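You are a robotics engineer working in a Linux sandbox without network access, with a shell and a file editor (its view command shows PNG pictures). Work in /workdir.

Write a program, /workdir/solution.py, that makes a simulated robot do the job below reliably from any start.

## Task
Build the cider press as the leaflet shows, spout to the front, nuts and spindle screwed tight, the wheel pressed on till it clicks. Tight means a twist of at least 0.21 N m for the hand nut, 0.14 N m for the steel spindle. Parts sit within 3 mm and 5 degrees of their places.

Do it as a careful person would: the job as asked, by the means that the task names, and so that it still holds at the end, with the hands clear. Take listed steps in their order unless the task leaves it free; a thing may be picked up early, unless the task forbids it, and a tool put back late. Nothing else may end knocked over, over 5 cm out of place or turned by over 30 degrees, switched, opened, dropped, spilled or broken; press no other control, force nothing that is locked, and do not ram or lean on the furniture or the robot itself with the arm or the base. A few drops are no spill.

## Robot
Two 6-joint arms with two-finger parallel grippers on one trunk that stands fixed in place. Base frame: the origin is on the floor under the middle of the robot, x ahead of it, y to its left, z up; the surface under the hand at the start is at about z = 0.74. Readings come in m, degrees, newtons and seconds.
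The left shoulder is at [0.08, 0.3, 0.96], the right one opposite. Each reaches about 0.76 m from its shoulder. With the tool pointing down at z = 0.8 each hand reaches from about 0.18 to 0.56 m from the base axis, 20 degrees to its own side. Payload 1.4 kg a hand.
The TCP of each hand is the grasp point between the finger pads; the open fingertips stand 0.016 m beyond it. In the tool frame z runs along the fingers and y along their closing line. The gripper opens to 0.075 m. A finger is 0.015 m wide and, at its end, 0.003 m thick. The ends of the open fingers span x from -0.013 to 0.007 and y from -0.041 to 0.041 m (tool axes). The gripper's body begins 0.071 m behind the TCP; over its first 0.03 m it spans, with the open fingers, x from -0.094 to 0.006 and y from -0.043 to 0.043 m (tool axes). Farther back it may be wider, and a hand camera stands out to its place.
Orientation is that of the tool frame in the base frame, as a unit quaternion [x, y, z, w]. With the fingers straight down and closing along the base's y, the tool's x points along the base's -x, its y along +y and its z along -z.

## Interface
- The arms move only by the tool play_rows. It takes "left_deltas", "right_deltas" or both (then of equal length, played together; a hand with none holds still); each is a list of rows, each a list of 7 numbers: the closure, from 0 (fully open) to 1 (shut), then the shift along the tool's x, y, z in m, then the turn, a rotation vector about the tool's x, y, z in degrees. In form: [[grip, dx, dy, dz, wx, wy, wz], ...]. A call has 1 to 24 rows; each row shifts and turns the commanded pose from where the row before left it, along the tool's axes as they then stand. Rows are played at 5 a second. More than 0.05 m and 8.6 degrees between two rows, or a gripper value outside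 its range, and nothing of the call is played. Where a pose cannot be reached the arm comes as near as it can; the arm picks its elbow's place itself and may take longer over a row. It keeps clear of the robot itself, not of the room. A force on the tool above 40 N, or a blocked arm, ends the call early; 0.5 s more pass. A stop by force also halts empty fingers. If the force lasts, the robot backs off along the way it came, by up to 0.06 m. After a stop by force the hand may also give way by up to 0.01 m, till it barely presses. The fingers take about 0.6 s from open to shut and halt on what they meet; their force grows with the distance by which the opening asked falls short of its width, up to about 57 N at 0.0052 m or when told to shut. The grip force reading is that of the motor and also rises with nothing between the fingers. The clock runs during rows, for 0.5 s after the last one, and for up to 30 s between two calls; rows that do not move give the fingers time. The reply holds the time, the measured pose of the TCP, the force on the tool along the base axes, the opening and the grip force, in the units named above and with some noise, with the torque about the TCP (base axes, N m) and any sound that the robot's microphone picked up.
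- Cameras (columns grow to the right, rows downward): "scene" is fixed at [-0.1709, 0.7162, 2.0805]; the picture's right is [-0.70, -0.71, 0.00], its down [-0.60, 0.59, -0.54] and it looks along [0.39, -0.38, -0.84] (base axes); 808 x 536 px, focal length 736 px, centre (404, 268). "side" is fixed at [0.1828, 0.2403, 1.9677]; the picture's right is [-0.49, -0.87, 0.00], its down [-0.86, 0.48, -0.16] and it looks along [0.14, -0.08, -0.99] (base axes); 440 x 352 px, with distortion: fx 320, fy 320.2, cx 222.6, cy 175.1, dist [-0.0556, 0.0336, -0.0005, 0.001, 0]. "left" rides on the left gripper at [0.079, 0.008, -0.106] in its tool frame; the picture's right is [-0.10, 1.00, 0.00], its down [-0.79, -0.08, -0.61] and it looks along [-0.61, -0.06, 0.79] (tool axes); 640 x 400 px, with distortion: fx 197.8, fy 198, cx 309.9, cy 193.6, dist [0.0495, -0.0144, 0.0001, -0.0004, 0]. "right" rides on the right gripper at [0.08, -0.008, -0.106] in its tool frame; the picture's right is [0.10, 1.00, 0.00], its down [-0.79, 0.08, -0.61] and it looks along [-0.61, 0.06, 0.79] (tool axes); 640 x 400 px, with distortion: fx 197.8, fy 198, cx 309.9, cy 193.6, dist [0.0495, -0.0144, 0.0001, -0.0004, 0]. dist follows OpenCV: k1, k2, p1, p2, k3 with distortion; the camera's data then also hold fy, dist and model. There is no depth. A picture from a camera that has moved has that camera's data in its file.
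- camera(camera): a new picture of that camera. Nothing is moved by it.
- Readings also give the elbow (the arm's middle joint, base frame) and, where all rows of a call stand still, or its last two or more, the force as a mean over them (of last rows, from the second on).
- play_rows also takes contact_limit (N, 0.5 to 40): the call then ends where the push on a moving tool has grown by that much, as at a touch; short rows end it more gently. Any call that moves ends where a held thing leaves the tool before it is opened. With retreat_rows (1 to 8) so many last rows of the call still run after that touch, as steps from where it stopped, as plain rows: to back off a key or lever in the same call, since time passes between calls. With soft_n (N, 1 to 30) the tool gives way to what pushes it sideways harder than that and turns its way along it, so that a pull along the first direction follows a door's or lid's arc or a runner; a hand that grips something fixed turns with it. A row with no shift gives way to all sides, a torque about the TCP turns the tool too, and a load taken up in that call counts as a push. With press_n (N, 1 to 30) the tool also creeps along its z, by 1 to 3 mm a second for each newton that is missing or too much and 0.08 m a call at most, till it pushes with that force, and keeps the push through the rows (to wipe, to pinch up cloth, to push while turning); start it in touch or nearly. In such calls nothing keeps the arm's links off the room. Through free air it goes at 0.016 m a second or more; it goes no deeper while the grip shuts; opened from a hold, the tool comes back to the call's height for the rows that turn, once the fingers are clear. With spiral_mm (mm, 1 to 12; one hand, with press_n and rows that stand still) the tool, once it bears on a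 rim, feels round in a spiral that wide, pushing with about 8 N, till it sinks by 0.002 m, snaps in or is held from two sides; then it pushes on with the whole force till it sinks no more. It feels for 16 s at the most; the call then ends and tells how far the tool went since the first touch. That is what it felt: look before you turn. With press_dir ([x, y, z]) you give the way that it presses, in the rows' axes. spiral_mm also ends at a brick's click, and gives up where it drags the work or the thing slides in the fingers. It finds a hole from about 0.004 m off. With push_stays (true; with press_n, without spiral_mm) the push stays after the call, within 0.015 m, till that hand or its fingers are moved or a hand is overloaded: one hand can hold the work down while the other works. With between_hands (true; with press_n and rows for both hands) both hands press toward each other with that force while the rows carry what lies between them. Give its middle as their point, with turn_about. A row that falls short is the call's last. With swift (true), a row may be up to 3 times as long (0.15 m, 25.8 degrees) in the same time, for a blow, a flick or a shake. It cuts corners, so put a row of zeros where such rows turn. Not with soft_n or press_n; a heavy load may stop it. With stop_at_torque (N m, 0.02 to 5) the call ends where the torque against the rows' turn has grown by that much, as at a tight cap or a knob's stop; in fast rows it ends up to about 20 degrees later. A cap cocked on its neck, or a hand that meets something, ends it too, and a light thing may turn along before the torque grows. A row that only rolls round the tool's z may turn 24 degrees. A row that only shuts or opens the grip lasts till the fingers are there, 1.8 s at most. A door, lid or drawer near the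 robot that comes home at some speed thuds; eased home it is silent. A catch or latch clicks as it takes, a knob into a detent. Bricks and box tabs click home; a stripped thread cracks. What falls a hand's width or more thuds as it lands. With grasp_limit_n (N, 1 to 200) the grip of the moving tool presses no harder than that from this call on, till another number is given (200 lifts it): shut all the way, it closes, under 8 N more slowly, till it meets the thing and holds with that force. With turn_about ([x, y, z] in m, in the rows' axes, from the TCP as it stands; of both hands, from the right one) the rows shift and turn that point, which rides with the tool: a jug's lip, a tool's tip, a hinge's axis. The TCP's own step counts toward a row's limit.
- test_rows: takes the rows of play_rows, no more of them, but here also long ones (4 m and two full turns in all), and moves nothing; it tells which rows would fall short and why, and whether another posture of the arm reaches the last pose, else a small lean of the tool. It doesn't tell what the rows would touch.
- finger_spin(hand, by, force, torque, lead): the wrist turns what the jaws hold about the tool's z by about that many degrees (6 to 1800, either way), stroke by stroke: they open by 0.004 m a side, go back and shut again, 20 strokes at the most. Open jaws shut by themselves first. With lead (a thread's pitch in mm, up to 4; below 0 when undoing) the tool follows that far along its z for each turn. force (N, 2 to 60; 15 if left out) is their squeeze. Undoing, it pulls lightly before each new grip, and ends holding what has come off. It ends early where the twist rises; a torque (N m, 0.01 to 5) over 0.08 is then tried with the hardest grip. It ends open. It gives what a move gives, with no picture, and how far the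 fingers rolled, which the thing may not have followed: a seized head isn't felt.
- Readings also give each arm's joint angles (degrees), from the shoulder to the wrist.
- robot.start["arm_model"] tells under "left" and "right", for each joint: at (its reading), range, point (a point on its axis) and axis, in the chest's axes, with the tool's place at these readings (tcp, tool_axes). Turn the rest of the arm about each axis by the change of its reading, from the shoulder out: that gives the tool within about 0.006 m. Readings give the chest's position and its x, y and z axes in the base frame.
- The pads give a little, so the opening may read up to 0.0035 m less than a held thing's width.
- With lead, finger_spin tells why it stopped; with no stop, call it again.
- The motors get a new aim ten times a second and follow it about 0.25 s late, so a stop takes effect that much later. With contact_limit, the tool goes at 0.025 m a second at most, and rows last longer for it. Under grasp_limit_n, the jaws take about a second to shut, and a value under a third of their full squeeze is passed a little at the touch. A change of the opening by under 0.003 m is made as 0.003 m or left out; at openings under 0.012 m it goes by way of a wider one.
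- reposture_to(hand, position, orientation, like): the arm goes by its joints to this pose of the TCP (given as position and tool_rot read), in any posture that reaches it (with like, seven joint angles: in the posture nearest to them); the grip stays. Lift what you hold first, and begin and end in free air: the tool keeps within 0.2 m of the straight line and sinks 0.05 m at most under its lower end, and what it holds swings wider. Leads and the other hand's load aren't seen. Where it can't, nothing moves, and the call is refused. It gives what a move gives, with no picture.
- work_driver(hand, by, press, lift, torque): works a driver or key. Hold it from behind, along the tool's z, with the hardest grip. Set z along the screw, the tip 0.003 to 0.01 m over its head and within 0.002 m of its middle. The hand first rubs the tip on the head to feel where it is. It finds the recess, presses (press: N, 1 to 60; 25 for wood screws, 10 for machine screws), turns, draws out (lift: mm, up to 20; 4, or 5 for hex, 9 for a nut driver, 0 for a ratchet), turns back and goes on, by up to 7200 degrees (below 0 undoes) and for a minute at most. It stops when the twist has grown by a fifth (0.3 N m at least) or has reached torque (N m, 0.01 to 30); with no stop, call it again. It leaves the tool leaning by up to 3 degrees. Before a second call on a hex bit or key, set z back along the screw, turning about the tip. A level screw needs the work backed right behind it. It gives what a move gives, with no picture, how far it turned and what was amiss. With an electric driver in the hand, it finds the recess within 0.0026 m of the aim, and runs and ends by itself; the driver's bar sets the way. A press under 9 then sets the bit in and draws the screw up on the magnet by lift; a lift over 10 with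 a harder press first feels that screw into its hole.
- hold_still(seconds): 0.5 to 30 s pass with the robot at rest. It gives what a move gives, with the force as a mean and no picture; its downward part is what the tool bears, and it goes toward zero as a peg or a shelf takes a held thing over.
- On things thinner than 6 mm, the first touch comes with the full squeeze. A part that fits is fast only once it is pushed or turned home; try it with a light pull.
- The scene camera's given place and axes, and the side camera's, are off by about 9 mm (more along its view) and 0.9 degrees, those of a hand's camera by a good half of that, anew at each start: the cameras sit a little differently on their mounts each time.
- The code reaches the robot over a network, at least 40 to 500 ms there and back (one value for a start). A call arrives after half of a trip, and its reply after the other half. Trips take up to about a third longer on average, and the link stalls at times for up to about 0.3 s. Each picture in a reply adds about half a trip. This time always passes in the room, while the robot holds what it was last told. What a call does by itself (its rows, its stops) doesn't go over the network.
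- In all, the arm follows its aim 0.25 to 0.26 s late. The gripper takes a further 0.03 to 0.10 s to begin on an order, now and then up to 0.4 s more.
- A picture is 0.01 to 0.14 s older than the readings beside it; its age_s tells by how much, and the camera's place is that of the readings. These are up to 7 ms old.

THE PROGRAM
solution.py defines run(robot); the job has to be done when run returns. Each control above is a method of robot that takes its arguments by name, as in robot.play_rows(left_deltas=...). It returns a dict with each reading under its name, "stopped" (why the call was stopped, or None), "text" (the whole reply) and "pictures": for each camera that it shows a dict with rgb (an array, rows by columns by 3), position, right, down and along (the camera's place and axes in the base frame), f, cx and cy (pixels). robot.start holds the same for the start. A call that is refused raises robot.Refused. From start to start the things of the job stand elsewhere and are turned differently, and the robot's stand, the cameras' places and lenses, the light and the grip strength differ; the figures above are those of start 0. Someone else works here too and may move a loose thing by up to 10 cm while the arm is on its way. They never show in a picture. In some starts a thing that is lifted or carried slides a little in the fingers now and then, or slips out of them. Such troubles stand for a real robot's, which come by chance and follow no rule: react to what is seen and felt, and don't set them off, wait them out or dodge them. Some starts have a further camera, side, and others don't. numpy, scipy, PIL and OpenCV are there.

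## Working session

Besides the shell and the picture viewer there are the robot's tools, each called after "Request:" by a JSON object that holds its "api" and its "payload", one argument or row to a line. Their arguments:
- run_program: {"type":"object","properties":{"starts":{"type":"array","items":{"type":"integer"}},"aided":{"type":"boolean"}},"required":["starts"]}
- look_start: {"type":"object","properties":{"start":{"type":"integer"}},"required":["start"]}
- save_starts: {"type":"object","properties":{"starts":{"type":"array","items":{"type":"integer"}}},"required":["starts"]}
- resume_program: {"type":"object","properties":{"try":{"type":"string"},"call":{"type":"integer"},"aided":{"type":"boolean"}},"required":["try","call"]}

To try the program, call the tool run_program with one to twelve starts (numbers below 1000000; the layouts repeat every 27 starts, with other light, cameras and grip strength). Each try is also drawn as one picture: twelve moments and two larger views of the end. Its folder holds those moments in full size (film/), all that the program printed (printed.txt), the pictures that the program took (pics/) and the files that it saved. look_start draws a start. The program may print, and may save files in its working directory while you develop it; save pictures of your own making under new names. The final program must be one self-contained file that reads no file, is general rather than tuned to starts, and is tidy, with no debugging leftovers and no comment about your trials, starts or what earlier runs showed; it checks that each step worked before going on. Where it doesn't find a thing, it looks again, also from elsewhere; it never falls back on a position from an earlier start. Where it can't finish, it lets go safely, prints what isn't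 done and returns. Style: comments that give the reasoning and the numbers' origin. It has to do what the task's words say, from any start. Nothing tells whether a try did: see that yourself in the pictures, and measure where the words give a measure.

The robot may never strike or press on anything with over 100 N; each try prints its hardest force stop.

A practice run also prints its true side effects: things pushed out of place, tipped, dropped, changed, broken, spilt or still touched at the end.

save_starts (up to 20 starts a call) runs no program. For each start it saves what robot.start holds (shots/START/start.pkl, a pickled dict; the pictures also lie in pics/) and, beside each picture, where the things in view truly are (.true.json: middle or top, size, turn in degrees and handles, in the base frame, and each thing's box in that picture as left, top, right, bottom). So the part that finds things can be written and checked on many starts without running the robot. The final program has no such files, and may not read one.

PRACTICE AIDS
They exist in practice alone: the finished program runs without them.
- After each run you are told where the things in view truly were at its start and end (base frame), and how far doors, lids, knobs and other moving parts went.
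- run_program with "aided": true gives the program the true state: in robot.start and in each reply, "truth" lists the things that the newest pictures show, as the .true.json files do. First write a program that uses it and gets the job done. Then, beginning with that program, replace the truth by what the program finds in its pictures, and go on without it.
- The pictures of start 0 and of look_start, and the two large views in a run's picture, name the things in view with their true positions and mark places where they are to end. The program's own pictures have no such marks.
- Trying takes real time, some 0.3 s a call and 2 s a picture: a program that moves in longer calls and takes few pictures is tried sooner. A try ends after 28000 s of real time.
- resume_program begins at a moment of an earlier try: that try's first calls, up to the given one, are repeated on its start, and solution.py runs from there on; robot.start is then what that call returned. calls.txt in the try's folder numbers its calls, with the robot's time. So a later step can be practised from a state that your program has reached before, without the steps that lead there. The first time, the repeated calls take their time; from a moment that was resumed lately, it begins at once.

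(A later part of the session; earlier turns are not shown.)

```bash
cd /workdir/dev/src; cat 60_world.py 65_search.py 70_routes.py
```

```text
# --------------------------------------------------------------------------------------
# What is believed about arms and things: one Kalman filter, fed with the edges in pictures.
# --------------------------------------------------------------------------------------

# How far a thing's pose may be off, as a step along and about upright axes through its middle.
SEEN_FROM_AFAR = (0.005, 0.005, 0.0001, 0.05, 0.05, 5)
ROLLING = (0.005, 0.005, 0.003, 8, 8, 8)
NUDGED = (0.002, 0.002, 0, 0, 0, 1.5)
SET_DOWN = (0.0015, 0.0015, 0.0001, 0.05, 0.05, 2)
SEATED = (0.0006, 0.0006, 0.0004, 0.5, 0.5, 0.8)
# The same in the tool's axes: the pads set the closing line, the rest can slide and swing.
GRIPPED = np.array([0.001, 0.0003, 0.001, 0.6, 1.2, 0.6])
# What a single picture gets wrong about any shape, however many edge points it has.
FIT_ERROR = np.diag(np.array([0.00015, 0.00015, 0.00015, 0.08, 0.08, 0.08]) ** 2)


class Thing:
    """A thing with its pose, which is given in the tool's axes while an arm holds it."""

    def __init__(self, kind, slot):
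        self.kind, self.slot, self.pose, self.holder = kind, slot, None, None
        self.seated = False
        # How many points of its outline the last picture should show, and the share that it did show.
        self.points, self.match = 0, 0.0
        # The share that bears its pose out.  Steel on the grey table shows the fewest edges.
        self.least = 0.35 if kind.shape.stuff[0] == STEEL else 0.45

    def place(self):
        return self.pose if self.holder is None else self.holder.tool() @ self.pose

    def middle(self):
        return apply(self.place(), self.kind.shape.middle)

    def confirmed(self):
        return self.points > 0 and self.match > self.least


class Shot:
    """A hand camera's picture with the robot as it stood."""

    def __init__(self, arm, other):
        self.arm, self.joints, self.width = arm, arm.joints, round(arm.width / MM)
        self.picture = Picture(arm.robot.camera(camera=arm.hand)["pictures"][arm.hand])
        self.other = other.outline()

    def aim(self):
        """Bring the picture's pose up to date with the calibration.  Returns the robot as a scene."""
        self.picture.pose = self.arm.camera(self.joints)
        return [(hand_shape(self.width), self.arm.tool(self.joints))] + self.other


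class World:
    def __init__(self, arms):
        self.arms, self.things, self.rng = arms, [], np.random.default_rng(0)
        self.slots = {arm: np.arange(30) + 30 * k for k, arm in enumerate(arms)}
        self.cov = np.diag(np.tile(ERROR_SPREAD, 2) ** 2)
        self.last_joints = {arm: arm.joints for arm in arms}

    def other(self, arm):
        return self.arms[1 - self.arms.index(arm)]

    def all_of(self, kind):
        return [thing for thing in self.things if thing.kind is kind]

    def scene(self, without=()):
        return [(thing.kind.shape, thing.place()) for thing in self.things if thing not in without]

    def add(self, kind, pose, spread, on=None):
        self.things.append(Thing(kind, np.arange(6) + len(self.cov)))
        self.cov = np.pad(self.cov, (0, 6))
        self.put(self.things[-1], pose, spread, on=on)
        return self.things[-1]

    def put(self, thing, pose, spread, holder=None, on=None):
        """Start afresh with a thing's pose: lying, held by an arm, or sitting on another thing."""
        if thing.holder is not None:
            thing.holder.held = None
        if holder is not None:
            holder.held = thing
        thing.pose, thing.holder = pose, holder
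        carry, source = (np.zeros((6, 6)), thing) if on is None else (carry_step(inverse(pose) @ on.pose), on)
        self.cov[thing.slot] = carry @ self.cov[source.slot]
        self.cov[:, thing.slot] = self.cov[:, source.slot] @ carry.T
        self.loosen(thing, spread)

    def loosen(self, thing, spread):
        """Allow for a thing having moved: a held one about the TCP, a lying one about its middle."""
        about = np.eye(4) if thing.holder is not None else shift(*thing.middle())
        carry = carry_step(inverse(thing.pose) @ about) * spread
        self.cov[np.ix_(thing.slot, thing.slot)] += carry @ carry.T

    def anchor(self, thing):
        """From now on measure all places from this fixed thing, since a common error of all does no harm."""
        tie = self.cov[:, thing.slot]
        self.cov -= tie @ np.linalg.solve(tie[thing.slot] + np.diag(np.repeat([1e-9, 1e-4], 3)), tie.T)

    def _wander(self, arm, joints):
        """The unexplained rest of an arm's error is forgotten over about 15 degrees of travel."""
        kept = np.exp(-(size(joints - self.last_joints[arm]) + 0.3) / 15)
        slot = self.slots[arm][WANDER]
        arm.errors[WANDER] *= kept
        self.cov[slot] *= kept
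        self.cov[:, slot] *= kept
        self.cov[slot, slot] += (1 - kept ** 2) * ERROR_SPREAD[WANDER] ** 2
        self.last_joints[arm] = joints

    def _drift(self, arm, place, joints):
        """How each error of an arm moves its tool or camera, as steps in the base frame."""
        nudges = np.vstack([np.zeros(30), np.diag(ERROR_SPREAD * 0.01)])
        poses = place(np.tile(joints, (31, 1)), arm.errors + nudges)
        drift = np.zeros((6, len(self.cov)))
        drift[:, self.slots[arm]] = to_step(poses[1:] @ inverse(poses[0])).T / (ERROR_SPREAD * 0.01)
        return drift

    def _ties(self, shot):
        """For each thing, and last for the fingers: how the filter's numbers move it against the camera."""
        camera = self._drift(shot.arm, shot.arm.camera, shot.joints)
        tools = {arm: self._drift(arm, arm.tool, shot.joints if arm is shot.arm else arm.joints) for arm in self.arms}
        ties = []
        for thing in self.things:
            ties.append(carry_step(inverse(thing.place())) @ (tools.get(thing.holder, 0) - camera))
            ties[-1][:, thing.slot] += np.eye(6)
        return ties + [carry_step(inverse(shot.arm.tool(shot.joints))) @ (tools[shot.arm] - camera)]

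    def _change(self, change):
        for arm in self.arms:
            arm.errors = arm.errors + change[self.slots[arm]]
        for thing in self.things:
            thing.pose = thing.pose @ from_step(change[thing.slot])

    def steer(self, shot, base):
        """Match the base's plate by its colour while an arm is still too far off for edges.

        Poses are drawn from what the filter allows, then again and again from round the best of them.
        Returns whether wood was found within the plate's outline and none beside it.
        """
        picture, robot = shot.picture, shot.aim()
        picture.balance(robot)
        wood = (2 * stuff_layers(picture)[WOOD] - 1) * picture.uncovered(robot)
        view, points, signs = inverse(picture.pose) @ base.pose, [], []
        for inward in (-25, -12, -4, 4, 12, 40):
            corners = oblong(inward - PLATE[0], PLATE[0] - inward, inward - PLATE[1], PLATE[1] - inward) * MM
            for one, other in zip(corners, np.roll(corners, 1, 0)):
                # A side that faces the camera ends at the table, the others at the plate's top.
                height = PLATE_TOP * MM * ((inverse(view)[:2, 3] - one) @ (one + other) < 0)
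                points += [(*point, height) for point in np.linspace(one, other, 8, endpoint=False)]
                signs += [np.sign(inward)] * 8
        tie = self._ties(shot)[self.things.index(base)]
        allowed = tie @ self.cov @ tie.T
        best = self.rng.multivariate_normal(np.zeros(6), allowed, 100)
        for _ in range(12):
            steps = self.rng.multivariate_normal(best.mean(0), 1.7 * np.cov(best.T), 1000)
            pixels = picture.pixels(apply(view @ from_step(steps), points))
            shown = picture.sample(pixels, wood) * picture.inside(pixels) * signs
            score = shown.mean(1) - 0.004 * (steps @ np.linalg.inv(allowed) * steps).sum(1)
            best = steps[np.argsort(-score)[:80]]
        if score.max() < 0.55:
            return False
        rough = 2 * np.cov(best.T) + np.diag(np.array([0.001, 0.001, 0.001, 0.3, 0.3, 0.3]) ** 2)
        self._change(self.cov @ tie.T @ np.linalg.solve(allowed + rough, best.mean(0)))
        return True

    def absorb(self, shot):
        """Correct arms and things by a picture, the plainest first.  What it does not bear out is left as it is."""
        self._wander(shot.arm, shot.joints)
        if self.other(shot.arm).held is not None:
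            self._wander(self.other(shot.arm), self.other(shot.arm).joints)
        shot.picture.balance(self.scene() + shot.aim())
        ties = self._ties(shot)
        sizes = [thing.kind.shape.radius / size(thing.middle() - shot.picture.pose[:3, 3]) for thing in self.things]
        for index in [len(sizes)] + sorted(range(len(sizes)), key=lambda k: -sizes[k] * self.things[k].least ** 6):
            tie, thing = ties[index], self.things[index] if index < len(sizes) else None
            allowed, scene = tie @ self.cov @ tie.T, self.scene() + shot.aim()
            if thing is not None and sizes[index] < 0.05:
                thing.points = 0
                continue
            match = Match(shot.picture, scene, index, 1.5 * allowed + 4 * FIT_ERROR, self.rng)
            if thing is not None:
                thing.points, thing.match = match.points, match.share
            if match.share > 0.6 if thing is None else thing.confirmed():
                eased = np.linalg.inv(np.eye(6) + match.firm @ FIT_ERROR * (9 if thing is None else 1))
                gain = self.cov @ tie.T @ np.linalg.inv(np.eye(6) + eased @ match.firm @ allowed) @ eased
                self._change(gain @ match.pull)
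                self.cov -= gain @ match.firm @ tie @ self.cov
                self.cov = (self.cov + self.cov.T) / 2
        shot.aim()

    def look(self, arm):
        shot = Shot(arm, self.other(arm))
        self.absorb(shot)
        return shot
# --------------------------------------------------------------------------------------
# Finding things anywhere on the table, from pictures laid out as if seen from above.
# --------------------------------------------------------------------------------------

CELL = 0.003
# A chart reaches this far beyond where things are sought: half the beam and its surroundings.
RIM = 0.165


def pattern(shape, rest):
    """Points to know a lying shape by: on its upper edges (with their directions), within it, and beside it."""
    corners = apply(rest, shape.corners)
    x, y = np.meshgrid(*(np.arange(corners[:, k].min() - 0.012, corners[:, k].max() + 0.012, 0.0015) for k in (0, 1)),
                       indexing="ij")
    above = shift(z=TABLE_Z + 4)
    rays = unit(np.stack([x, y, np.full(x.shape, -4.0)], -1).reshape(-1, 3))
    depth = first_hits(above, rays, [(shape, moved(rest, TABLE_Z * UP))])[0]
    height = np.maximum(4 + depth * rays[:, 2], 0).reshape(x.shape).astype(np.float32)
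    top = cv2.dilate(height, np.ones((3, 3)))
    slope = [cv2.GaussianBlur(part, (0, 0), 1) for part in np.gradient(height)]
    brink = (top - height > 0.0035) & (np.hypot(*slope) > 0.0005)
    beside = (cv2.dilate(height, np.ones((13, 13))) > 0.002) & (cv2.dilate(height, np.ones((7, 7))) < 0.002)
    rng = np.random.default_rng(0)

    def some(mask, count, *columns):
        return rng.permutation(np.stack([column[mask] for column in columns], 1))[:count]

    within = rng.permutation(apply(rest, shape.cloud))[:20]
    return (some(brink, 130, x, y, top, np.degrees(np.arctan2(slope[1], slope[0]))),
            np.vstack([some(cv2.erode(height, np.ones((3, 3))) > 0.002, 40, x, y, height), within]),
            some(beside, 50, x, y, np.minimum(cv2.dilate(height, np.ones((13, 13))), 0.03) / 2))


class Chart:
    """A stretch of table as several pictures show it, at any height.  Known things are left blank."""

    def __init__(self, shots, known, middle, half):
        self.x, self.y = (np.arange(middle[k] - half[k] - RIM, middle[k] + half[k] + RIM, CELL) for k in (0, 1))
        self.sources, self.levels = [], {}
        for shot in shots:
            layers = {HIDDEN: shot.picture.uncovered(known + shot.aim()), **stuff_layers(shot.picture)}
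            self.sources.append((shot.picture, layers))

    def level(self, stuff, height):
        """At this height: how much each cell looks like the stuff, and the edges there as a doubled angle."""
        height = round(height / 0.005) * 0.005 if height < 0.035 else round(height / 0.015) * 0.015
        if (stuff, height) not in self.levels:
            sums, total = 0, 0.15
            x, y = np.meshgrid(self.x[::4], self.y[::4], indexing="ij")
            for picture, layers in self.sources:
                seen = apply(inverse(picture.pose), np.stack([x, y, np.full(x.shape, TABLE_Z + height)], -1))
                coarse = np.dstack([picture.pixels(seen), (0.3 / size(seen)) ** 3 * (seen[..., 2] > 0.05)])
                fine = cv2.warpAffine(coarse.astype(np.float32), np.eye(2, 3) * 4, (len(self.y), len(self.x)))
                weight = fine[..., 2] * picture.inside(fine[..., :2]) * picture.sample(fine[..., :2], layers[HIDDEN])
                look = picture.sample(fine[..., :2], layers[stuff])
                along_x, along_y = (cv2.Sobel(look, -1, k, 1 - k) / 4 for k in (0, 1))
                square = along_x ** 2 + along_y ** 2
                edges = np.stack([along_x ** 2 - along_y ** 2, 2 * along_x * along_y]) / (square + 0.08)
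                sums = sums + weight * np.vstack([[square / (square + 0.15) if stuff == STEEL else look], edges])
                total = total + weight
            self.levels[stuff, height] = sums / total
        return self.levels[stuff, height]

    def scores(self, shape, rest, yaws):
        """For each yaw, how well a shape that lies in this way matches with its origin at each cell."""
        brink, within, beside = pattern(shape, rest)
        rim = int(RIM / CELL)
        for yaw in yaws:
            score = 0
            for points, share in ((brink, None), (within, 1), (beside, -1)):
                for point, (i, j) in zip(points, np.round(apply(turn_z(yaw), points[:, :3])[:, :2] / CELL).astype(int)):
                    layers = self.level(shape.stuff[0], point[2])[:, rim + i:i - rim, rim + j:j - rim]
                    if share is None:
                        angle = np.radians(2 * (point[3] + yaw))
                        score += layers[1] * float(np.cos(angle) / len(points))
                        score += layers[2] * float(np.sin(angle) / len(points))
                    else:
                        score += layers[0] * (share / len(points))
            yield score

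    def best(self, kind, taken=()):
        """Score and pose of the best match for a kind of thing, off the places that others take up."""
        rim = int(RIM / CELL)
        cells = np.stack(np.meshgrid(self.x[rim:-rim], self.y[rim:-rim], TABLE_Z, indexing="ij"), -1)[:, :, 0]
        barred = np.zeros(cells.shape[:2], np.float32)
        for shape, pose in taken:
            barred += (np.abs(apply(inverse(pose), cells) - shape.middle) < 0.7 * shape.half)[..., :2].all(-1) \
                * (size(cells - apply(pose, shape.middle)) < shape.radius + 0.03)
        sought, best = BOWL if kind is PAN else kind, (-np.inf,)
        for rest in kind.rests:
            period = 360 / sought.turns if rest[2, 2] > 0.99 else 360
            # From one yaw to the next the thing's far end moves by about three cells.
            count = 1 if period <= 360 / ROUND else int(np.ceil(period * kind.shape.radius / 0.5))
            yaws = np.arange(count) * period / count
            for yaw, score in zip(yaws, self.scores(sought.shape, rest, yaws)):
                cell = np.unravel_index((score - barred).argmax(), score.shape)
                best = max(best, ((score - barred)[cell], yaw, cell, rest), key=lambda match: match[0])
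        score, yaw, cell, rest = best
        if kind is PAN:
            # The spout is too small a part of the pan to be matched with the rest.
            yaws = np.arange(0, 360, 3)
            yaw = yaws[np.argmax([spout[cell] for spout in self.scores(SPOUT, rest, yaws)])]
        return score, moved(turn_z(yaw) @ rest, cells[cell])
# --------------------------------------------------------------------------------------
# Keeping clear: of the table, the things, the other arm and the robot's own stand.
# --------------------------------------------------------------------------------------

STAND_FRONT = 0.13


def clearance(arm, joints, opening, scene, extra=0.0, carried=None):
    """For each posture the least free room, as a share of the room wanted there; under 0 is a collision.

    The room wanted grows from 1.5 mm at the fingertips, which the camera watches, to 9 mm at the rest of
    the arm, and is at least `extra`.  `carried` is a shape with its pose in the tool's axes.
    """
    fingers = finger_points(round(opening / MM))
    cloud = np.zeros((0, 3)) if carried is None else apply(carried[1], carried[0].cloud)
    radii = np.r_[BALLS[:, 4] * MM, fingers[:, 3], np.zeros(len(cloud))]
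    wanted = np.r_[np.full(len(BALLS), 9 * MM), 1.5 * MM + 1.2 * fingers[:, 3], np.full(len(cloud), 2 * MM)]
    on_hand = np.r_[BALLS[:, 0] == 6, np.ones(len(radii) - len(BALLS), bool)]
    shares = []
    for chunk in np.array_split(np.arange(len(joints)), 1 + len(joints) // 120):
        links = arm.links(joints[chunk])
        points = np.concatenate([balls_at(links), apply(links[-1], np.vstack([fingers[:, :3], cloud]))], 1)
        room = np.maximum(wanted, np.broadcast_to(extra, len(joints))[chunk, None])
        gaps = np.where(on_hand, np.minimum(points[..., 2] - arm.floor, points[..., 0] - STAND_FRONT), 1)
        for upper in np.flatnonzero(BALLS[:, 0] == 1):
            gaps = np.minimum(gaps, np.where(on_hand, size(points - points[:, [upper]]) - radii[upper], 1))
        flat, within = points.reshape(-1, 3), (radii + 2.5 * room).ravel()
        for shape, pose in scene:
            close = np.flatnonzero(((flat - apply(pose, shape.middle)) ** 2).sum(1) < (shape.radius + within) ** 2)
            if len(close):
                found = shape.distances(apply(inverse(pose), flat[close]), within[close])
                gaps.ravel()[close] = np.minimum(gaps.ravel()[close], found)
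        shares.append(np.minimum((gaps - radii) / room, 2.5).min(1))
    return np.concatenate(shares)


def leaning(place, heading, tilt, roll=0.0):
    """A tool that leans from straight down toward a heading; with roll 0 its camera is underneath."""
    return moved(turn_z(heading) @ turn_y(180 - tilt) @ turn_z(roll), place)


def heading_to(hand, place):
    return np.degrees(np.arctan2(*(place - shoulder(hand)[:3, 3])[..., 1::-1].T))


def travel(one, other):
    """Rough measure of the way between two postures, in tens of degrees of a large joint."""
    return size((one - other) * [1, 1, 1, 0.5, 0.5, 0.35]) / 10


def route(arm, goal, scene, opening, rng):
    """Postures that lead to the goal with 15 mm to spare, less only near the two ends."""
    carried = None if arm.held is None else (arm.held.kind.shape, arm.held.pose)
    ends = np.array([arm.joints, goal])
    tools = arm.tool(ends)
    least = np.minimum(clearance(arm, ends, opening, scene, carried=carried) - 0.1, 0.9)

    def is_free(one, other):
        joints = np.linspace(one, other, 4 + int(7 * travel(one, other)))
        steps = to_step((inverse(tools)[:, None] @ arm.tool(joints)).reshape(-1, 4, 4))
        away = (size(steps[:, :3]) + 0.002 * size(steps[:, 3:])).reshape(2, -1)
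        needed = np.minimum(least[:, None] + 15 * np.maximum(away - 0.02, 0), 0.9).min(0)
        extra = np.clip(0.25 * away.min(0), 0, 0.015)
        return all((clearance(arm, joints[k::3], opening, scene, extra[k::3], carried) > needed[k::3]).all()
                   for k in range(3))

    stops = []
    for tool in tools:
        inward = -unit((tool[:3, 3] - shoulder(arm.hand)[:3, 3]) * [1, 1, 0])
        for way in (inward, -tool[:3, 2], np.array([-1.0, 0, 0])):
            stops += [moved(tool, up * UP + back * way) for up, back in
                      ((0.05, 0), (0.13, 0), (0.02, 0.07), (0.07, 0.06), (0.16, 0.08), (0.04, 0.16), (0.22, 0.15))
                      if back or way is inward]
    blend = ends[0] + rng.random((30, 1)) * (ends[1] - ends[0])
    raised = blend + rng.normal([0, -22, 8, 0, 0, 0], [8, 14, 18, 18, 12, 12], (30, 6))
    nodes = np.vstack([arm.joints_to(np.array(stops)), raised])
    nodes = nodes[np.isfinite(strain(nodes))]
    nodes = np.vstack([ends, nodes[clearance(arm, nodes, opening, scene, 0.01, carried) > 0.9]])
    # Shortest way first; a leg is checked only when it is about to be used.
    queue, before = [(0.0, 0.0, 0, 0)], {}
    for _ in range(1500):
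        if not queue:
            break
        _, cost, node, last = heapq.heappop(queue)
        if node in before or (node and not is_free(nodes[last], nodes[node])):
            continue
        before[node] = last
        if node == 1:
            path = [1]
            while before[path[-1]]:
                path.append(before[path[-1]])
            return nodes[path[::-1]]
        for k in set(range(len(nodes))) - set(before):
            further = cost + travel(nodes[node], nodes[k]) + 0.5
            heapq.heappush(queue, (further + 2 * travel(nodes[k], goal), further, k, node))
    raise Trouble(f"no free way was found for the {arm.hand} arm")


def viewpoint(arm, target, distance, scene, rng, unlike=(), extra=0.025):
    """A free posture from which the camera sees the target unhidden, unlike the given postures if it can be."""
    count = 500
    # The fingers hide the lower half of the picture; its free part lies round this ray in the tool's axes.
    rays = unit(np.c_[np.full(count, -0.2), rng.uniform(-0.35, 0.35, count), np.ones(count)])
    ahead = arm.mount[:3, 3] + rays * distance * rng.uniform(0.85, 1.2, (count, 1))
    tools = leaning(target, heading_to(arm.hand, target) + rng.uniform(-70, 70, count), rng.uniform(-15, 65, count),
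                    rng.uniform(-95, 95, count)) @ shift(*-ahead.T)
    joints = arm.joints_to(tools)
    cost = strain(joints) + 0.1 * travel(joints, arm.joints) + 0.02 * lean_of(tools @ turn_x(180))
    for seen in unlike:
        cost = cost + 4 * np.exp(-travel(joints, seen) / 3)
    best = np.argsort(cost)[:min(np.isfinite(cost).sum(), 120)]
    if len(best):
        carried = None if arm.held is None else (arm.held.kind.shape, arm.held.pose)
        for k in best[clearance(arm, joints[best], arm.opening, scene, extra, carried) > 1]:
            eye = arm.camera(joints[k])[:3, 3]
            sight = target - eye
            if first_hits(shift(*eye), unit(sight)[None], scene)[0][0] > size(sight) - 0.03:
                return joints[k]
    return None
```

```bash
cd /workdir/dev/src; cat 75_holds.py 80_survey.py 85_handling.py; cd ..; cat devrun.py exp.py; cat ../solution.py
```

```text
# --------------------------------------------------------------------------------------
# Choosing how to hold a part.  Upright the tool reaches only 0.49 m, so it has to lean, and it
# can lean only about the closing line.  A hold must suit both ends of the part's way.
# --------------------------------------------------------------------------------------

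# The middle of the pads lies this far beyond the TCP; a hand comes in along its fingers from this far.
PAD, STANDOFF = 0.008, 0.04
# A part is carried to this far above where it meets its seat.
ABOVE = 0.012
# Above this cost a way is cramped enough to be worth setting the part down for another hold.
AWKWARD = 7.0


@functools.cache
def holds_of(kind):
    """Every way to hold a kind of part: the grip of each, and the tool's pose in the part's frame."""
    turns = (turn_y(np.arange(0, 360, 6))[:, None] @ turn_z(np.array([0, 180]))).reshape(-1, 4, 4) @ shift(z=-PAD)
    return np.repeat(kind.grips, len(turns)), np.concatenate([grip.pose @ turns for grip in kind.grips])


def lean_cost(tools):
    """The more a tool leans, the longer is the lever of a downward push on its soft wrist."""
    return 0.3 * (lean_of(tools @ turn_x(180)) / 45) ** 2


def effort(arm, kind, tools, grips, pose, rise, scene):
    """Cost of each tool pose at a part that has this pose: coming in, backing off, and lifting by `rise`."""
    cost = lean_cost(tools) + [grip.cost / 2 for grip in grips]
    hardest, least = np.zeros(len(tools)), np.full(len(tools), np.inf)
    for back, up in ((0, 0), (STANDOFF, 0), (0, rise), (STANDOFF / 2, 0), (0, rise / 2)):
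        left = np.flatnonzero(np.isfinite(hardest) & (least > 0.55))
        if not len(left):
            break
        joints = arm.joints_to(moved(tools[left] @ shift(z=-back), up * UP))
        hardest[left] = np.maximum(hardest[left], strain(joints))
        for grip in set(grips[left]):
            own = np.isfinite(hardest[left]) & (grips[left] == grip)
            if own.any():
                room = clearance(arm, joints[own], grip.width if up else grip.opening,
                                 scene + [(kind.shape, pose)] * (not up))
                least[left[own]] = np.minimum(least[left[own]], room)
    return np.where(least > 0.55, cost + hardest + 2 * np.maximum(1.6 - least, 0) ** 2, np.inf)


class Site:
    """A pose at which an arm takes or leaves a part, with the cost and the tool's best pose for each hold."""

    def __init__(self, arm, kind, pose, rise, scene, chosen=None):
        grips, holds = holds_of(kind)
        self.arm, self.pose, self.rise = arm, pose, rise
        tools = (pose @ kind.alike)[:, None] @ holds
        # The calibration shifts the joints by a few degrees at most, so the plain model can sort out the rest.
        plain = joints_for(arm.hand, tools)
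        worth = ((plain > LOW - 2) & (plain < HIGH + 2)).all(-1) & (plain[..., 2] > STRAIGHT + 0.1)
        turn, hold = np.nonzero(worth if chosen is None else worth & chosen)
        costs = np.full(worth.shape, np.inf)
        costs[turn, hold] = effort(arm, kind, tools[turn, hold], grips[hold], pose, rise, scene)
        self.cost, self.turn = costs.min(0), costs.argmin(0)
# --------------------------------------------------------------------------------------
# Getting about, and getting to know the table.
# --------------------------------------------------------------------------------------


class Bench:
    def __init__(self, robot):
        self.arms = [Arm(robot, hand) for hand in SIDE]
        self.world = World(self.arms)
        self.rng = np.random.default_rng(0)
        # All that is taken for granted of the base: it stands somewhere within reach, about square to the robot.
        self.base = self.world.add(BASE, shift(0.57, 0.05, TABLE_Z), (0.08, 0.14, 0.0001, 0.01, 0.01, 8))

    def obstacles(self, arm, without=()):
        return self.world.scene([arm.held, *without]) + self.world.other(arm).outline()

    def go(self, arm, joints, opening=None):
        opening = arm.opening if opening is None else opening
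        stops = route(arm, joints, self.obstacles(arm), max(opening, arm.width) if arm.held is None else arm.width,
                      self.rng)
        arm.follow(stops, 1.0 if arm.held is None else 0.7, opening=opening)

    def park(self, arm):
        """High up and out to the arm's own side, where it is in nobody's way or view."""
        rest = np.array([52 * SIDE[arm.hand], -8, 85, 55, 0, 0])
        if travel(arm.joints, rest) > 0.5:
            self.go(arm, rest)

    def view(self, arm, target, distance, unlike=()):
        """A picture of a place, or None if this arm cannot see it."""
        for farther in (1, 1.2, 1.45):
            joints = viewpoint(arm, np.asarray(target), distance * farther, self.obstacles(arm), self.rng, unlike)
            if joints is not None:
                self.go(arm, joints, WIDEST if arm.held is None else None)
                return Shot(arm, self.world.other(arm))
        return None

    def calibrate(self, arm):
        """Learn an arm's errors from the fixed base, seen in postures as unlike as can be."""
        # The base is still bare, so a picture counts only if it shows nearly all the edges that it should.
        shots, good, usual, self.base.least = [], 0, self.base.least, 0.72
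        for _ in range(14):
            target = self.base.pose[:3, 3] + self.rng.normal(0, 0.03 if good else 0.06, 3) * [1, 1, 0]
            shot = self.view(arm, target, 0.43 if good < 2 else 0.38, [shot.joints for shot in shots])
            if shot is not None:
                shots.append(shot)
                if good >= 3 or self.world.steer(shot, self.base):
                    self.world.absorb(shot)
                    good += self.base.confirmed()
            if good == 5:
                self.base.least = usual
                return shots
        raise Trouble(f"the {arm.hand} camera did not find the base")

    def look_over(self, arm, reaches, distance, unlike=()):
        """Pictures of the arm's own half of the table, at these (ahead, aside) from the base."""
        shots = []
        for ahead, aside in reaches:
            target = self.base.pose[:3, 3] + [ahead, aside * SIDE[arm.hand], 0]
            shot = self.view(arm, target, distance, unlike)
            if shot is not None:
                self.world.absorb(shot)
                shots.append(shot)
        return shots

    def add(self, kind, pose):
        if kind is FULL_RACK:
            rack = self.world.add(RACK, pose, SEEN_FROM_AFAR)
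            for slot in RACK_SLOTS:
                self.world.add(STAVE, pose @ shift(*slot[:3, 3] * MM), SEATED, on=rack)
        else:
            self.world.add(kind, pose, ROLLING if kind is SPINDLE else SEEN_FROM_AFAR)

    def survey(self):
        shots = []
        for arm in self.arms:
            # Back and up is free: the arm came from there, and the rods stand farther out.
            arm.pin(moved(arm.read, (-0.04, 0, 0.11)))
        self.park(self.arms[1])
        for arm in self.arms:
            shots += self.calibrate(arm)
            shots += self.look_over(arm, ((-0.17, 0.05), (-0.13, 0.27), (0.1, 0.25), (0.05, 0.47), (-0.13, 0.47)), 0.37)
            self.park(arm)
        self.world.anchor(self.base)
        # Steel is grey like the table and known only by edges, so it is sought when the rest can be left out.
        for kinds in ((FULL_RACK, BEAM, HOOP, RING, RAM, WHEEL, CUP, NUT, NUT), (PAN,), (SPINDLE,)):
            chart = Chart(shots, self.world.scene(), self.base.pose[:3, 3] - (0.03, 0, 0), (0.26, 0.64))
            for kind in kinds:
                self.add(kind, chart.best(kind, self.world.scene())[1])
            for shot in shots:
                self.world.absorb(shot)
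        for arm in self.arms:
            arm.floor = TABLE_Z
        return shots
# --------------------------------------------------------------------------------------
# Taking parts, passing them on, and setting them into their seats.
# --------------------------------------------------------------------------------------


class Seat:
    """A part's place on another thing, and the height over that place at which the two first meet."""

    def __init__(self, on, pose, entry):
        self.on, self.relative, self.entry = on, pose, entry * MM

    def pose(self, height=0.0):
        return moved(self.on.pose @ self.relative, height * UP)


class Handler(Bench):
    def look(self, arm):
        return self.world.look(arm)

    def take(self, thing, site, hold):
        """Grip a thing in the given way, lift it, and see how it sits between the fingers."""
        arm, giver, kind = site.arm, thing.holder, thing.kind
        grips, holds = holds_of(kind)
        grip, turn = grips[hold], kind.alike[site.turn[hold]]

        def tool(back):
            return thing.place() @ turn @ holds[hold] @ shift(z=-back)

        if giver is None:
            self.park(self.world.other(arm))
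        self.go(arm, arm.joints_to(tool(STANDOFF)), grip.opening)
        if giver is None:
            self.world.loosen(thing, NUDGED)
        self.look(arm)
        if not thing.confirmed():
            raise Trouble(f"the {kind.name} is not where it was")
        for back in (0.02, 0):
            arm.follow(arm.line(tool(back)), 0.5)
            arm.settle(tool(back), 0.0012)
            self.look(arm)
        arm.settle(tool(0), 0.0008)
        arm.set_fingers(0)
        if not -0.004 < arm.width - grip.width < 0.003:
            raise Trouble(f"the fingers closed to {arm.width / MM:.0f} mm on the {kind.name}")
        # The pads bring the gripped faces square to the closing line and to its middle.
        faces = inverse(arm.tool()) @ thing.place() @ turn @ grip.pose
        square = from_step(np.r_[0, 0, 0, np.degrees(np.cross(faces[:3, 1], [0, np.sign(faces[1, 1]), 0]))])
        faces = moved(square @ moved(faces, -faces[:3, 3]), faces[:3, 3] * [1, 0, 1])
        self.world.put(thing, faces @ inverse(turn @ grip.pose), GRIPPED, holder=arm)
        arm.grip = grip
        if giver is None:
            arm.follow(arm.line(moved(arm.tool(), site.rise * UP)), 0.3, free=False)
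        else:
            self.back_off(giver)
        self.look(arm)

    def back_off(self, arm):
        arm.set_fingers(arm.grip.opening)
        arm.follow(arm.line(arm.tool() @ shift(z=-STANDOFF)), 0.5)

    def hover(self, thing, entry, within):
        """Bring a held thing to where the shoulder alone will lower it to this pose, till a picture shows it there."""
        arm = thing.holder
        for attempt in range(6):
            self.look(arm)
            foot = thing.pose[:3, 3]
            tool = arm.raised(entry() @ inverse(thing.pose), foot, 0.0055)
            if not arm.settle(tool, within * (1 + 0.15 * attempt), foot, 0.0022):
                return

    def enter(self, thing, seat, within, depth, tip=0.0, error=0):
        arm = thing.holder
        side = np.sign((thing.place()[:3, 3] - arm.links()[3][:3, 3]) @ seat.pose()[:3, 0])

        def way(aside, lean, height):
            return seat.pose(height) @ shift(side * aside * tip) @ turn_y(side * lean * tip) @ shift(*np.zeros(3) + error)

        self.hover(thing, lambda: way(-0.002, 2.5, seat.entry - 0.001), within)
        self.report("hover", thing, seat)
        dipped = arm.raised(arm.tool(), thing.pose[:3, 3], seat.pose(seat.entry - 0.001)[2, 3] - thing.place()[2, 3])
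        stops = [arm.joints_to(dipped)]
        for aside, lean, height in ((0.0007, 2, seat.entry - 0.004), (0, 0, seat.entry - depth)):
            stops.append(arm.joints_to(way(aside, lean, height) @ inverse(thing.pose)))
        for stop in stops:
            arm.follow([stop], 0.08, free=False)
            self.report("down", thing, seat)

    def carry_to(self, thing, seat):
        """Carry a held thing to above its seat, in the best of the turns in which it fits there."""
        arm, kind = thing.holder, thing.kind
        tools = seat.pose() @ kind.alike @ inverse(thing.pose)
        cost = effort(arm, kind, tools, np.repeat(arm.grip, len(tools)), seat.pose(), seat.entry + ABOVE, self.obstacles(arm))
        if not np.isfinite(cost.min()):
            raise Trouble(f"the {kind.name} cannot be brought to its place as it is held")
        seat.relative = seat.relative @ kind.alike[cost.argmin()]
        self.park(self.world.other(arm))
        self.go(arm, arm.joints_to(moved(tools[cost.argmin()], (seat.entry + ABOVE) * UP)))
        self.world.loosen(thing, GRIPPED)

    def lower(self, thing, seat, height):
        arm = thing.holder
        arm.follow(arm.line(seat.pose(height) @ inverse(thing.pose)), 0.12, free=False)
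        return to_step(inverse(seat.pose()) @ thing.place())

    def let_go(self, thing, seat):
        arm = thing.holder
        self.world.put(thing, seat.pose(), SEATED, on=seat.on)
        self.back_off(arm)
        self.look(arm)

    def fetch(self, thing, seat):
        kind = thing.kind
        takes = [Site(arm, kind, thing.pose, kind.rise, self.world.scene([thing])) for arm in self.arms]
        gives = [Site(arm, kind, seat.pose(), seat.entry + ABOVE, self.world.scene([thing])) for arm in self.arms]
        costs = np.array([take.cost + give.cost for take, give in zip(takes, gives)])
        k, hold = np.unravel_index(costs.argmin(), costs.shape)
        if not np.isfinite(costs.min()):
            raise Trouble("no direct way")
        self.take(thing, takes[k], hold)
"""Development harness: counts calls, saves states for offline replay and for resume_program."""
import sys,time,pickle,copyreg,os,glob,traceback
sys.path.insert(0,'/workdir');sys.path.insert(0,'/workdir/dev')
import numpy as np,cv2
np.set_printoptions(precision=2,suppress=True,linewidth=200)
import sol
from sol import *
KINDS={k.name:k for k in vars(sol).values() if isinstance(k,Kind)}
def kind_named(n): return KINDS[n]
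copyreg.pickle(Kind,lambda k:(kind_named,(k.name,)))
_si=Shape.__init__
Shape.__init__=lambda s,solids:_si(s,[(c if c.ndim==3 else c.reshape(2,-1,3),a,b) for c,a,b in solids])
copyreg.pickle(Shape,lambda s:(Shape,(s.solids,)))
class Proxy:
    def __init__(s,robot): s.robot=robot;s.n=0;s.start=robot.start;s.Refused=robot.Refused;s.truth={};s.t=0;s.wait=0;s.last=None
    def __getattr__(s,name):
        if name.startswith('__'): raise AttributeError(name)
        def call(**kw):
            t=time.time();s.n+=1;r=getattr(s.robot,name)(**kw);s.wait+=time.time()-t;s.t=r.get('t',s.t)
            if name=='camera': s.last=r
            return r
        return call
    def __reduce__(s): return (int,(s.n,))
def save(obj,name):
    with open(name,'wb') as f: pickle.dump(obj,f)
def strip(arm_list):
    for a in arm_list: a.reply={k:v for k,v in a.reply.items() if k!='pictures'}
VERBOSE=[1]
_absorb=World.absorb
def absorb(self,shot,*a,**k):
    rb=shot.arm.robot
    if isinstance(rb,Proxy):
        if not hasattr(shot,'n'): shot.n=rb.n;shot.truth=(rb.last or {}).get('truth')
        strip(self.arms);os.makedirs('st',exist_ok=True);rgb=shot.picture.rgb;shot.picture.rgb=None
        if not os.path.exists('st/%04d.pkl'%shot.n): save((self,shot),'st/%04d.pkl'%shot.n)
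        shot.picture.rgb=rgb
    t=time.process_time();cam=shot.arm.camera(shot.joints);r=_absorb(self,shot,*a,**k)
    if VERBOSE[0]:
        d=to_step(inverse(cam)@shot.picture.pose)
        print('  #%s %s cam %.1fmm %.2f° (%.1fs)'%(getattr(shot,'n','?'),shot.arm.hand[0],size(d[:3])*1e3,size(d[3:]),time.process_time()-t),' '.join('%s%s%d/%d'%(x.kind.name[:3],'*' if x.holder else '',x.match*100,x.points) for x in self.things if x.points>7 and (VERBOSE[0]>1 or x.holder or not x.confirmed() or x.kind is BASE)))
    return r
World.absorb=absorb
_shot=Shot.__init__
def shot_init(self,arm,other):
    _shot(self,arm,other)
    if isinstance(arm.robot,Proxy): self.n=arm.robot.n;self.truth=(arm.robot.last or {}).get('truth')
Shot.__init__=shot_init
def rundir(run): return sorted(glob.glob(f'/workdir/runs/{run}')or glob.glob(f'/workdir/runs/{run}*'))[-1] if not run.startswith('/') else run
def picfile(run,n):
    run=rundir(run)
    fs=sorted((f for f in glob.glob(f'{run}/pics/*.png') if not os.path.basename(f).startswith('000')),key=lambda f:int(os.path.basename(f).split('_')[0]))
    cs=[int(l.split()[0]) for l in open(f'{run}/calls.txt') if l.split()[-1]=='camera']
    return fs[cs.index(n)-len(cs)]
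def load(run,n):
    """(world, shot) as they were before picture n was absorbed"""
    run=rundir(run)
    w,s=pickle.load(open(f'{run}/st/%04d.pkl'%n,'rb'))
    w.rng=getattr(w,'rng',np.random.default_rng(0))
    s.picture.rgb=cv2.imread(picfile(run,n))[...,::-1].astype(np.float32)
    return w,s
def draw(w,shot,scale=2,crop=None,extra=(),gamma=.8):
    pic=shot.picture;scene=w.scene()+list(extra);n=len(scene);scene+=shot.aim()
    im=np.clip((pic.rgb[...,::-1]/np.percentile(pic.rgb,90))**gamma*220,0,255).astype(np.uint8);im=cv2.resize(im,None,fx=scale,fy=scale,interpolation=cv2.INTER_CUBIC)
    for k in range(n+1):
        e=Edges(pic,scene,k)
        for (u,v),su in zip((e.pixels+.5)*scale-.5,e.sure):
            cv2.circle(im,(int(round(u*8)),int(round(v*8))),5,(0,255,0) if su else (255,255,0),-1,cv2.LINE_AA,3)
    if crop is not None: im=im[int(crop[1]*scale):int(crop[3]*scale),int(crop[0]*scale):int(crop[2]*scale)]
    return im
def show(run,ns,scale=1.5,crop=(60,0,580,260),cols=2,fit=True,out='/workdir/tmp/a.png'):
    from montage import montage
    ims=[]
    for n in ns:
        w,s=load(run,n)
        if fit: w.absorb(s)
        ims.append(draw(w,s,scale,crop))
    cv2.imwrite(out,montage(ims,cols,labels=ns))
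import json
def offline_shot(f,arm,other=None):
    d=json.load(open(f[:-4]+'.json'));d['rgb']=cv2.imread(f)[...,::-1]
    s=Shot.__new__(Shot);s.arm=arm;s.picture=Picture(d);s.joints=joints_for(arm.hand,s.picture.pose@inverse(arm.mount));s.width=75;s.other=[] if other is None else other.outline()
    return s
# ---- snapshots for resume_program, and traces
GRIPS={id(g):(k.name,i) for k in KINDS.values() for i,g in enumerate(k.grips)}
def grip_named(k,i): return KINDS[k].grips[min(i,len(KINDS[k].grips)-1)]
copyreg.pickle(Grip,lambda g:(grip_named,GRIPS[id(g)]))
def snap(b,name):
    rb=b.arms[0].robot;strip(b.arms);os.makedirs('snap',exist_ok=True);save(b,'snap/%s.pkl'%name);print('== snap',name,'call',rb.n,'t',rb.t)
def restore(rb,run,name):
    b=pickle.load(open(rundir(run)+'/snap/%s.pkl'%name,'rb'));rb.n=b.arms[0].robot
    for a in b.arms: a.robot=rb
    return b
def mm(step): return '[%s | %s]'%(' '.join('%.1f'%v for v in step[:3]*1e3),' '.join('%.1f'%v for v in step[3:]))
def force(arm):
    r=arm.reply;return np.array(r.get(arm.hand+'_mean force',r[arm.hand+'_force']))
def rel(thing,seat): return to_step(inverse(shift(*seat.pose()[:3,3]))@thing.place()@inverse(moved(seat.pose(),-seat.pose()[:3,3])))
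def tell(tag,thing,seat,arm=None):
    arm=arm or thing.holder;print('   ',tag,arm.robot.n,mm(rel(thing,seat)),'F',force(arm).round(1),'w%.1f'%(arm.width*1e3),arm.reply.get('sound',''),arm.reply['stopped'] or '')
def truth(b,name):
    rb=b.arms[0].robot;return [(np.round(np.array(t['centre'])*1e3).astype(int).tolist(),t.get('yaw')) for t in (rb.last or {}).get('truth',[]) if name in t['name']]
FOLLOW=[]
_follow=Arm.follow
def follow(self,stops,*a,**k):
    if not isinstance(self.robot,Proxy): return _follow(self,stops,*a,**k)
    j0=self.joints.copy();m0=joints_for(self.hand,self.read);lead={w:v.copy() for w,v in self.lead.items()}
    try: return _follow(self,stops,*a,**k)
    finally:
        FOLLOW.append(dict(n=self.robot.n,hand=self.hand,j0=j0,m0=m0,goal=np.array(stops[-1]),j1=self.joints.copy(),m1=joints_for(self.hand,self.read),lead=lead,a=a,k=k,stops=len(stops),held=self.held and self.held.kind.name,F=force(self)))
        if len(FOLLOW)%10==0: save(FOLLOW,'follow.pkl')
Arm.follow=follow
Handler.report=lambda b,tag,th,seat:tell(tag,th,seat)
from devrun import *
def S(x,y,z): return shift(x*MM,y*MM,z*MM)
def pick_stave(b,seat):
    w=b.world;opts=[]
    for a in b.arms:
        gv=Site(a,STAVE,seat.pose(.008),.02,w.scene())
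        for st in w.all_of(STAVE):
            if st.seated: continue
            tk=Site(a,STAVE,st.pose,.032,w.scene([st]),np.isfinite(gv.cost));c=tk.cost+gv.cost
            opts.append((c.min()-5*size(st.middle()-shoulder(w.other(a).hand)[:3,3]),c.min(),tk,c.argmin(),st))
    _,c,tk,hold,st=min(opts,key=lambda o:o[0]);print('stave plan',tk.arm.hand,'cost %.1f'%c,'tw'[hold//120],'tilt %.0f'%lean_of(st.pose@holds_of(STAVE)[1][hold]@turn_x(180)))
    b.take(st,tk,hold);print('   held',mm(to_step(st.pose)),'w',tk.arm.width);return st
def main(robot,run,name,f):
    t=time.time();rb=Proxy(robot);b=restore(rb,run,name);b.world.rng=b.rng
    try: f(b)
    except Exception: traceback.print_exc(file=sys.stdout)
    save(FOLLOW,'follow.pkl');print('time %.0f wait %.0f robot %.0f calls %d'%(time.time()-t,rb.wait,rb.t,rb.n))
def close_view(b,arm,target,distance,elev,unlike=()):
    """dev: picture from about this elevation"""
    rng=b.rng;count=6000;scene=b.obstacles(arm)
    rays=unit(np.c_[rng.uniform(-.45,-.08,count),rng.uniform(-.4,.4,count),np.ones(count)])
    d=distance*rng.uniform(1,1.8,count);ahead=arm.mount[:3,3]+rays*d[:,None]
    tools=leaning(target,heading_to(arm.hand,target)+rng.uniform(-100,100,count),rng.uniform(-30,75,count),rng.uniform(-100,100,count))@shift(*-ahead.T)
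    J=arm.joints_to(tools);eye=(tools@arm.mount)[:,:3,3];v=unit(eye-target);el=np.degrees(np.arcsin(v[:,2]))
    cost=.3*strain(J)+12*d/distance+np.abs(el-elev)/3
    for u in unlike: cost=cost+8*np.exp(-(size(v-u)/.6)**2)
    best=np.argsort(cost)[:min(np.isfinite(cost).sum(),900)]
    if not len(best): return
    for k in best[clearance(arm,J[best],arm.opening,scene,.012)>1]:
        s=target-eye[k]
        if first_hits(shift(*eye[k]),unit(s)[None],scene)[0][0]>size(s)-.025:
            b.park(b.world.other(arm))
            try: b.go(arm,J[k],WIDEST)
            except Trouble: continue
            sh=b.look(arm);print('view',sh.n,'d %.0f el %.0f'%(d[k]*1e3,el[k]),sh.picture.pixels(apply(inverse(sh.picture.pose),target)).round());return v[k]
import sys; sys.path.insert(0,'/workdir/dev')
from exp import *
def f(b):
    w=b.world;st=[t for t in w.things if t.holder][0];arm=st.holder;ring=w.all_of(RING)[0];y0=round(yaw_of(ring.pose)/45)*45
    for t in w.things:
        if t.holder is None: w.loosen(t,(.001,.001,.001,.2,.2,.5))
    w.loosen(st,(.001,.0003,.001,.6,3,.6))
    seat=Seat(ring,turn_z(45*3-y0)@S(60.3,0,4)@turn_z(90),16);seat.relative=seat.relative@STAVE.alike[np.argmax([(seat.pose()@a)[:3,0]@st.place()[:3,0] for a in STAVE.alike])]
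    for e in ((0,0,0),(1.2,0,0),(-1.2,0,0),(0,1,0),(0,-1,0)):
        print('error',e);b.enter(st,seat,.0005,.009,1,np.array(e)*MM);b.look(arm);tell('look',st,seat)
        arm.follow(arm.line(moved(arm.tool(),(seat.pose(.024)[2,3]-st.place()[2,3])*UP)),.15,free=False);w.loosen(st,GRIPPED)
def run(robot): main(robot,'018_start0','hover3',f)
```

View /workdir/start0/pics/000_scene.png

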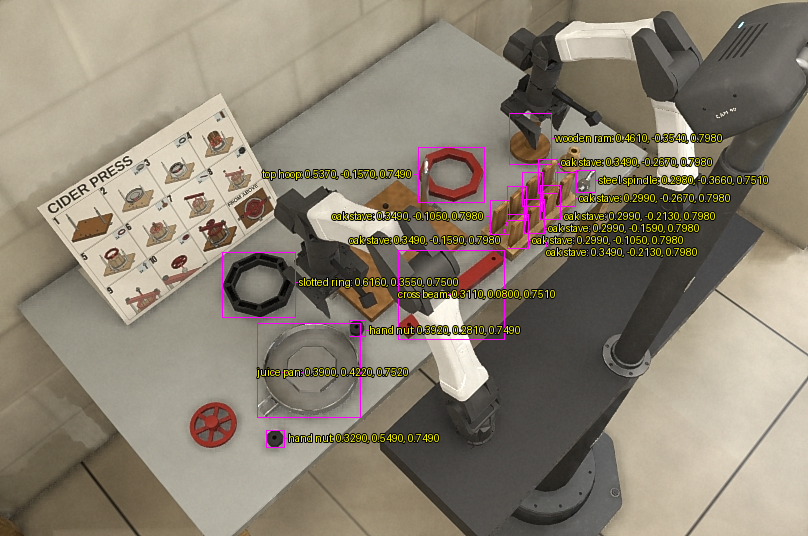

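```bash
cd /workdir; ls start0 start0/pics shots/0 shots/0/pics tmp | head -80; cat runs/020_start0/printed.txt | tail -70; cat dev/fl.py dev/sh.py dev/build.py
```

```text
shots/0:
pics
start.pkl

shots/0/pics:
000_left.json
000_left.png
000_left.true.json
000_right.json
000_right.png
000_right.true.json
000_scene.json
000_scene.png
000_scene.true.json
000_side.json
000_side.png
000_side.true.json

start0:
pics

start0/pics:
000_left.json
000_left.png
000_right.json
000_right.png
000_scene.json
000_scene.png
000_side.json
000_side.png

tmp:
a.png
b.png
e.txt
fit2.pkl
o.txt
error (0, 0, 0)
  #229 r cam 0.1mm 0.02° (0.2s) bas97/88 sta*96/95
  #234 r cam 3.8mm 0.53° (0.2s) bas95/94 sta*94/53
  #241 r cam 0.6mm 0.12° (0.2s) bas96/94 sta*95/88
  #246 r cam 0.6mm 0.08° (0.2s) bas96/88 sta*95/90
  #249 r cam 0.2mm 0.01° (0.2s) bas97/89 sta*95/91
  #253 r cam 0.2mm 0.06° (0.2s) bas96/84 sta*96/89
    hover 253 [0.1 0.5 21.1 | -1.1 1.4 0.3] F [-2.5 -2.6 -0.4] w9.0  
    down 254 [-1.4 -1.2 14.4 | -1.6 1.8 0.3] F [-0.4 -1.2 -1. ] w9.0  
    down 255 [-1.4 -0.9 9.0 | -1.8 1.9 0.2] F [0.6 1.2 0.5] w9.0  
    down 257 [-0.7 0.4 3.7 | -0.2 0.4 0.1] F [1.  0.6 0. ] w9.0  
  #258 r cam 1.5mm 0.05° (0.2s) bas99/101 sta*95/74
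    look 258 [0.8 0.7 3.9 | -0.1 0.3 0.1] F [1.  0.6 0. ] w9.0  
error (1.2, 0, 0)
  #260 r cam 0.1mm 0.09° (0.2s) bas98/96 sta*96/93
  #264 r cam 0.3mm 0.07° (0.2s) bas96/85 sta*96/90
  #269 r cam 0.3mm 0.04° (0.2s) bas95/86 sta*96/91
  #271 r cam 0.8mm 0.13° (0.2s) bas94/88 sta*96/90
  #273 r cam 0.1mm 0.03° (0.2s) bas96/82 sta*96/90
  #278 r cam 0.2mm 0.03° (0.2s) bas96/83 sta*97/92
    hover 279 [0.9 0.4 17.9 | -1.4 1.6 0.3] F [-1.7 -2.2 -0.9] w9.0  
    down 280 [-0.1 -0.7 14.3 | -1.7 1.8 0.3] F [-1.5 -3.1 -0.8] w9.0  
    down 281 [0.7 0.7 14.9 | -1.4 1.6 0.3] F [-0.8 -0.6  0.2] w9.0  
    down 283 [-0.6 2.1 5.5 | -0.0 0.2 0.1] F [-1.1 -0.5 -0.5] w9.0  
  #284 r cam 1.4mm 0.23° (0.2s) bas96/96 sta*96/77
    look 284 [1.4 1.8 5.8 | 0.1 0.1 -0.1] F [-1.1 -0.5 -0.5] w9.0  
error (-1.2, 0, 0)
  #286 r cam 0.9mm 0.17° (0.2s) bas91/97 sta*96/92
  #291 r cam 0.9mm 0.17° (0.2s) bas96/97 sta*96/90
  #295 r cam 0.4mm 0.05° (0.2s) bas100/92 sta*96/90
    hover 295 [-1.1 -0.9 21.4 | -1.2 1.2 0.1] F [ 0.3 -0.2  0.1] w9.0  
    down 296 [-1.3 -1.1 18.0 | -1.5 1.4 0.1] F [-0.5 -1.  -0.4] w9.0  
    down 297 [0.0 1.7 7.9 | -1.2 1.5 -0.1] F [ 1.3 -0.1 -1.1] w9.0  
    down 299 [0.3 1.0 6.2 | 0.1 0.1 0.2] F [1.6 1.5 0.2] w9.0  
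  #300 r cam 1.0mm 0.19° (0.2s) bas97/95 sta*96/76
    look 300 [1.4 0.9 5.9 | 0.2 0.1 0.1] F [1.6 1.5 0.2] w9.0  
error (0, 1, 0)
  #302 r cam 0.8mm 0.10° (0.2s) bas94/94 sta*96/92
  #311 r cam 1.0mm 0.09° (0.2s) bas95/91 sta*98/90
  #317 r cam 1.1mm 0.12° (0.2s) bas98/83 sta*96/89
  #326 r cam 0.6mm 0.05° (0.2s) bas40/84 sta*81/80 sta23/104 rin42/94 whe41/86 nut11/44
  #329 r cam 0.7mm 0.18° (0.2s) bas95/92 sta*96/76
  #332 r cam 1.0mm 0.11° (0.2s) bas95/86 sta*96/89
    hover 335 [-1.7 1.1 21.8 | -1.3 1.5 0.5] F [-0.5 -0.1 -0.6] w9.0  
    down 336 [-0.4 2.4 24.3 | -1.0 1.2 0.6] F [ 0.  -0.4 -0.2] w9.0  
    down 337 [6.7 10.9 20.5 | 0.5 0.1 -0.2] F [-2.1 -1.1  0.1] w9.0  
    down 339 [7.6 11.5 19.7 | 2.3 -1.6 0.0] F [-0.4  0.   1.3] w9.0  
  #340 r cam 4.2mm 0.36° (0.2s) bas97/90 sta*96/129
    look 340 [4.7 15.7 20.5 | 2.3 -1.6 0.4] F [-0.4  0.   1.3] w9.0  
error (0, -1, 0)
  #342 r cam 0.9mm 0.17° (0.2s) bas97/91 sta*96/127
  #344 r cam 4.1mm 0.41° (0.2s) bas90/87 sta*98/76
  #346 r cam 2.2mm 0.26° (0.2s) bas58/93 sta*97/85
  #355 r cam 1.4mm 0.35° (0.2s) bas87/85 sta*96/83
  #359 r cam 0.7mm 0.22° (0.2s) bas45/86 sta*96/92 sta23/102 rin22/100 nut27/43 pan23/136
    hover 359 [1.2 -0.5 21.7 | -1.3 1.3 -0.3] F [ 0.6  0.  -0.2] w9.0  
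    down 360 [1.4 -0.2 21.2 | -1.2 1.2 -0.4] F [-1.4 -2.   1.2] w9.0  
    down 361 [2.9 0.3 21.3 | -1.1 0.9 -0.0] F [-0.9 -2.5  5.5] w9.0  
    down 363 [2.0 -0.6 19.9 | 0.5 -0.5 0.0] F [-0.2 -0.3  3.8] w9.0  
  #364 r cam 3.7mm 0.69° (0.2s) bas94/86 sta*96/81
    look 364 [6.7 -2.1 21.1 | 0.8 -0.6 -0.7] F [-0.2 -0.3  3.8] w9.0  
time 292 wait 282 robot 562 calls 365
from devrun import *
F=pickle.load(open(rundir(sys.argv[1])+'/follow.pkl','rb'))
f=lambda v:' '.join('%5.2f'%x if abs(x)>.004 else '    .' for x in v)
for r in F[int(sys.argv[2]):int(sys.argv[3])]:
    d=r['goal']-r['j0'];L=np.where(d>0,r['lead'][1],r['lead'][-1])*(np.abs(d)>.004)
    print(r['n'],'want',f(d),'| miss',f(r['j1']-r['goal']),'| lead',f(L))
from devrun import *
VERBOSE[0]=0
import argparse
p=argparse.ArgumentParser();p.add_argument('run');p.add_argument('ns',type=int,nargs='+');p.add_argument('-s',type=float,default=1.5);p.add_argument('-c',type=int,nargs=4,default=(60,0,580,260));p.add_argument('-n',type=int,default=2);p.add_argument('--raw',action='store_true');p.add_argument('--nofit',action='store_true')
a=p.parse_args()
if a.raw:
    from montage import montage
    ims=[cv2.resize(cv2.imread(picfile(a.run,n))[a.c[1]:a.c[3],a.c[0]:a.c[2]],None,fx=a.s,fy=a.s,interpolation=cv2.INTER_CUBIC) for n in a.ns]
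    cv2.imwrite('/workdir/tmp/a.png',montage(ims,a.n,labels=a.ns))
else: show(a.run,a.ns,a.s,a.c,a.n,not a.nofit)
import glob,sys
def text(): return ''.join(open(f).read().rstrip('\n')+'\n\n' for f in sorted(glob.glob('/workdir/dev/src/*.py'))).rstrip('\n')+'\n'
open('/workdir/dev/sol.py','w').write(text())
```

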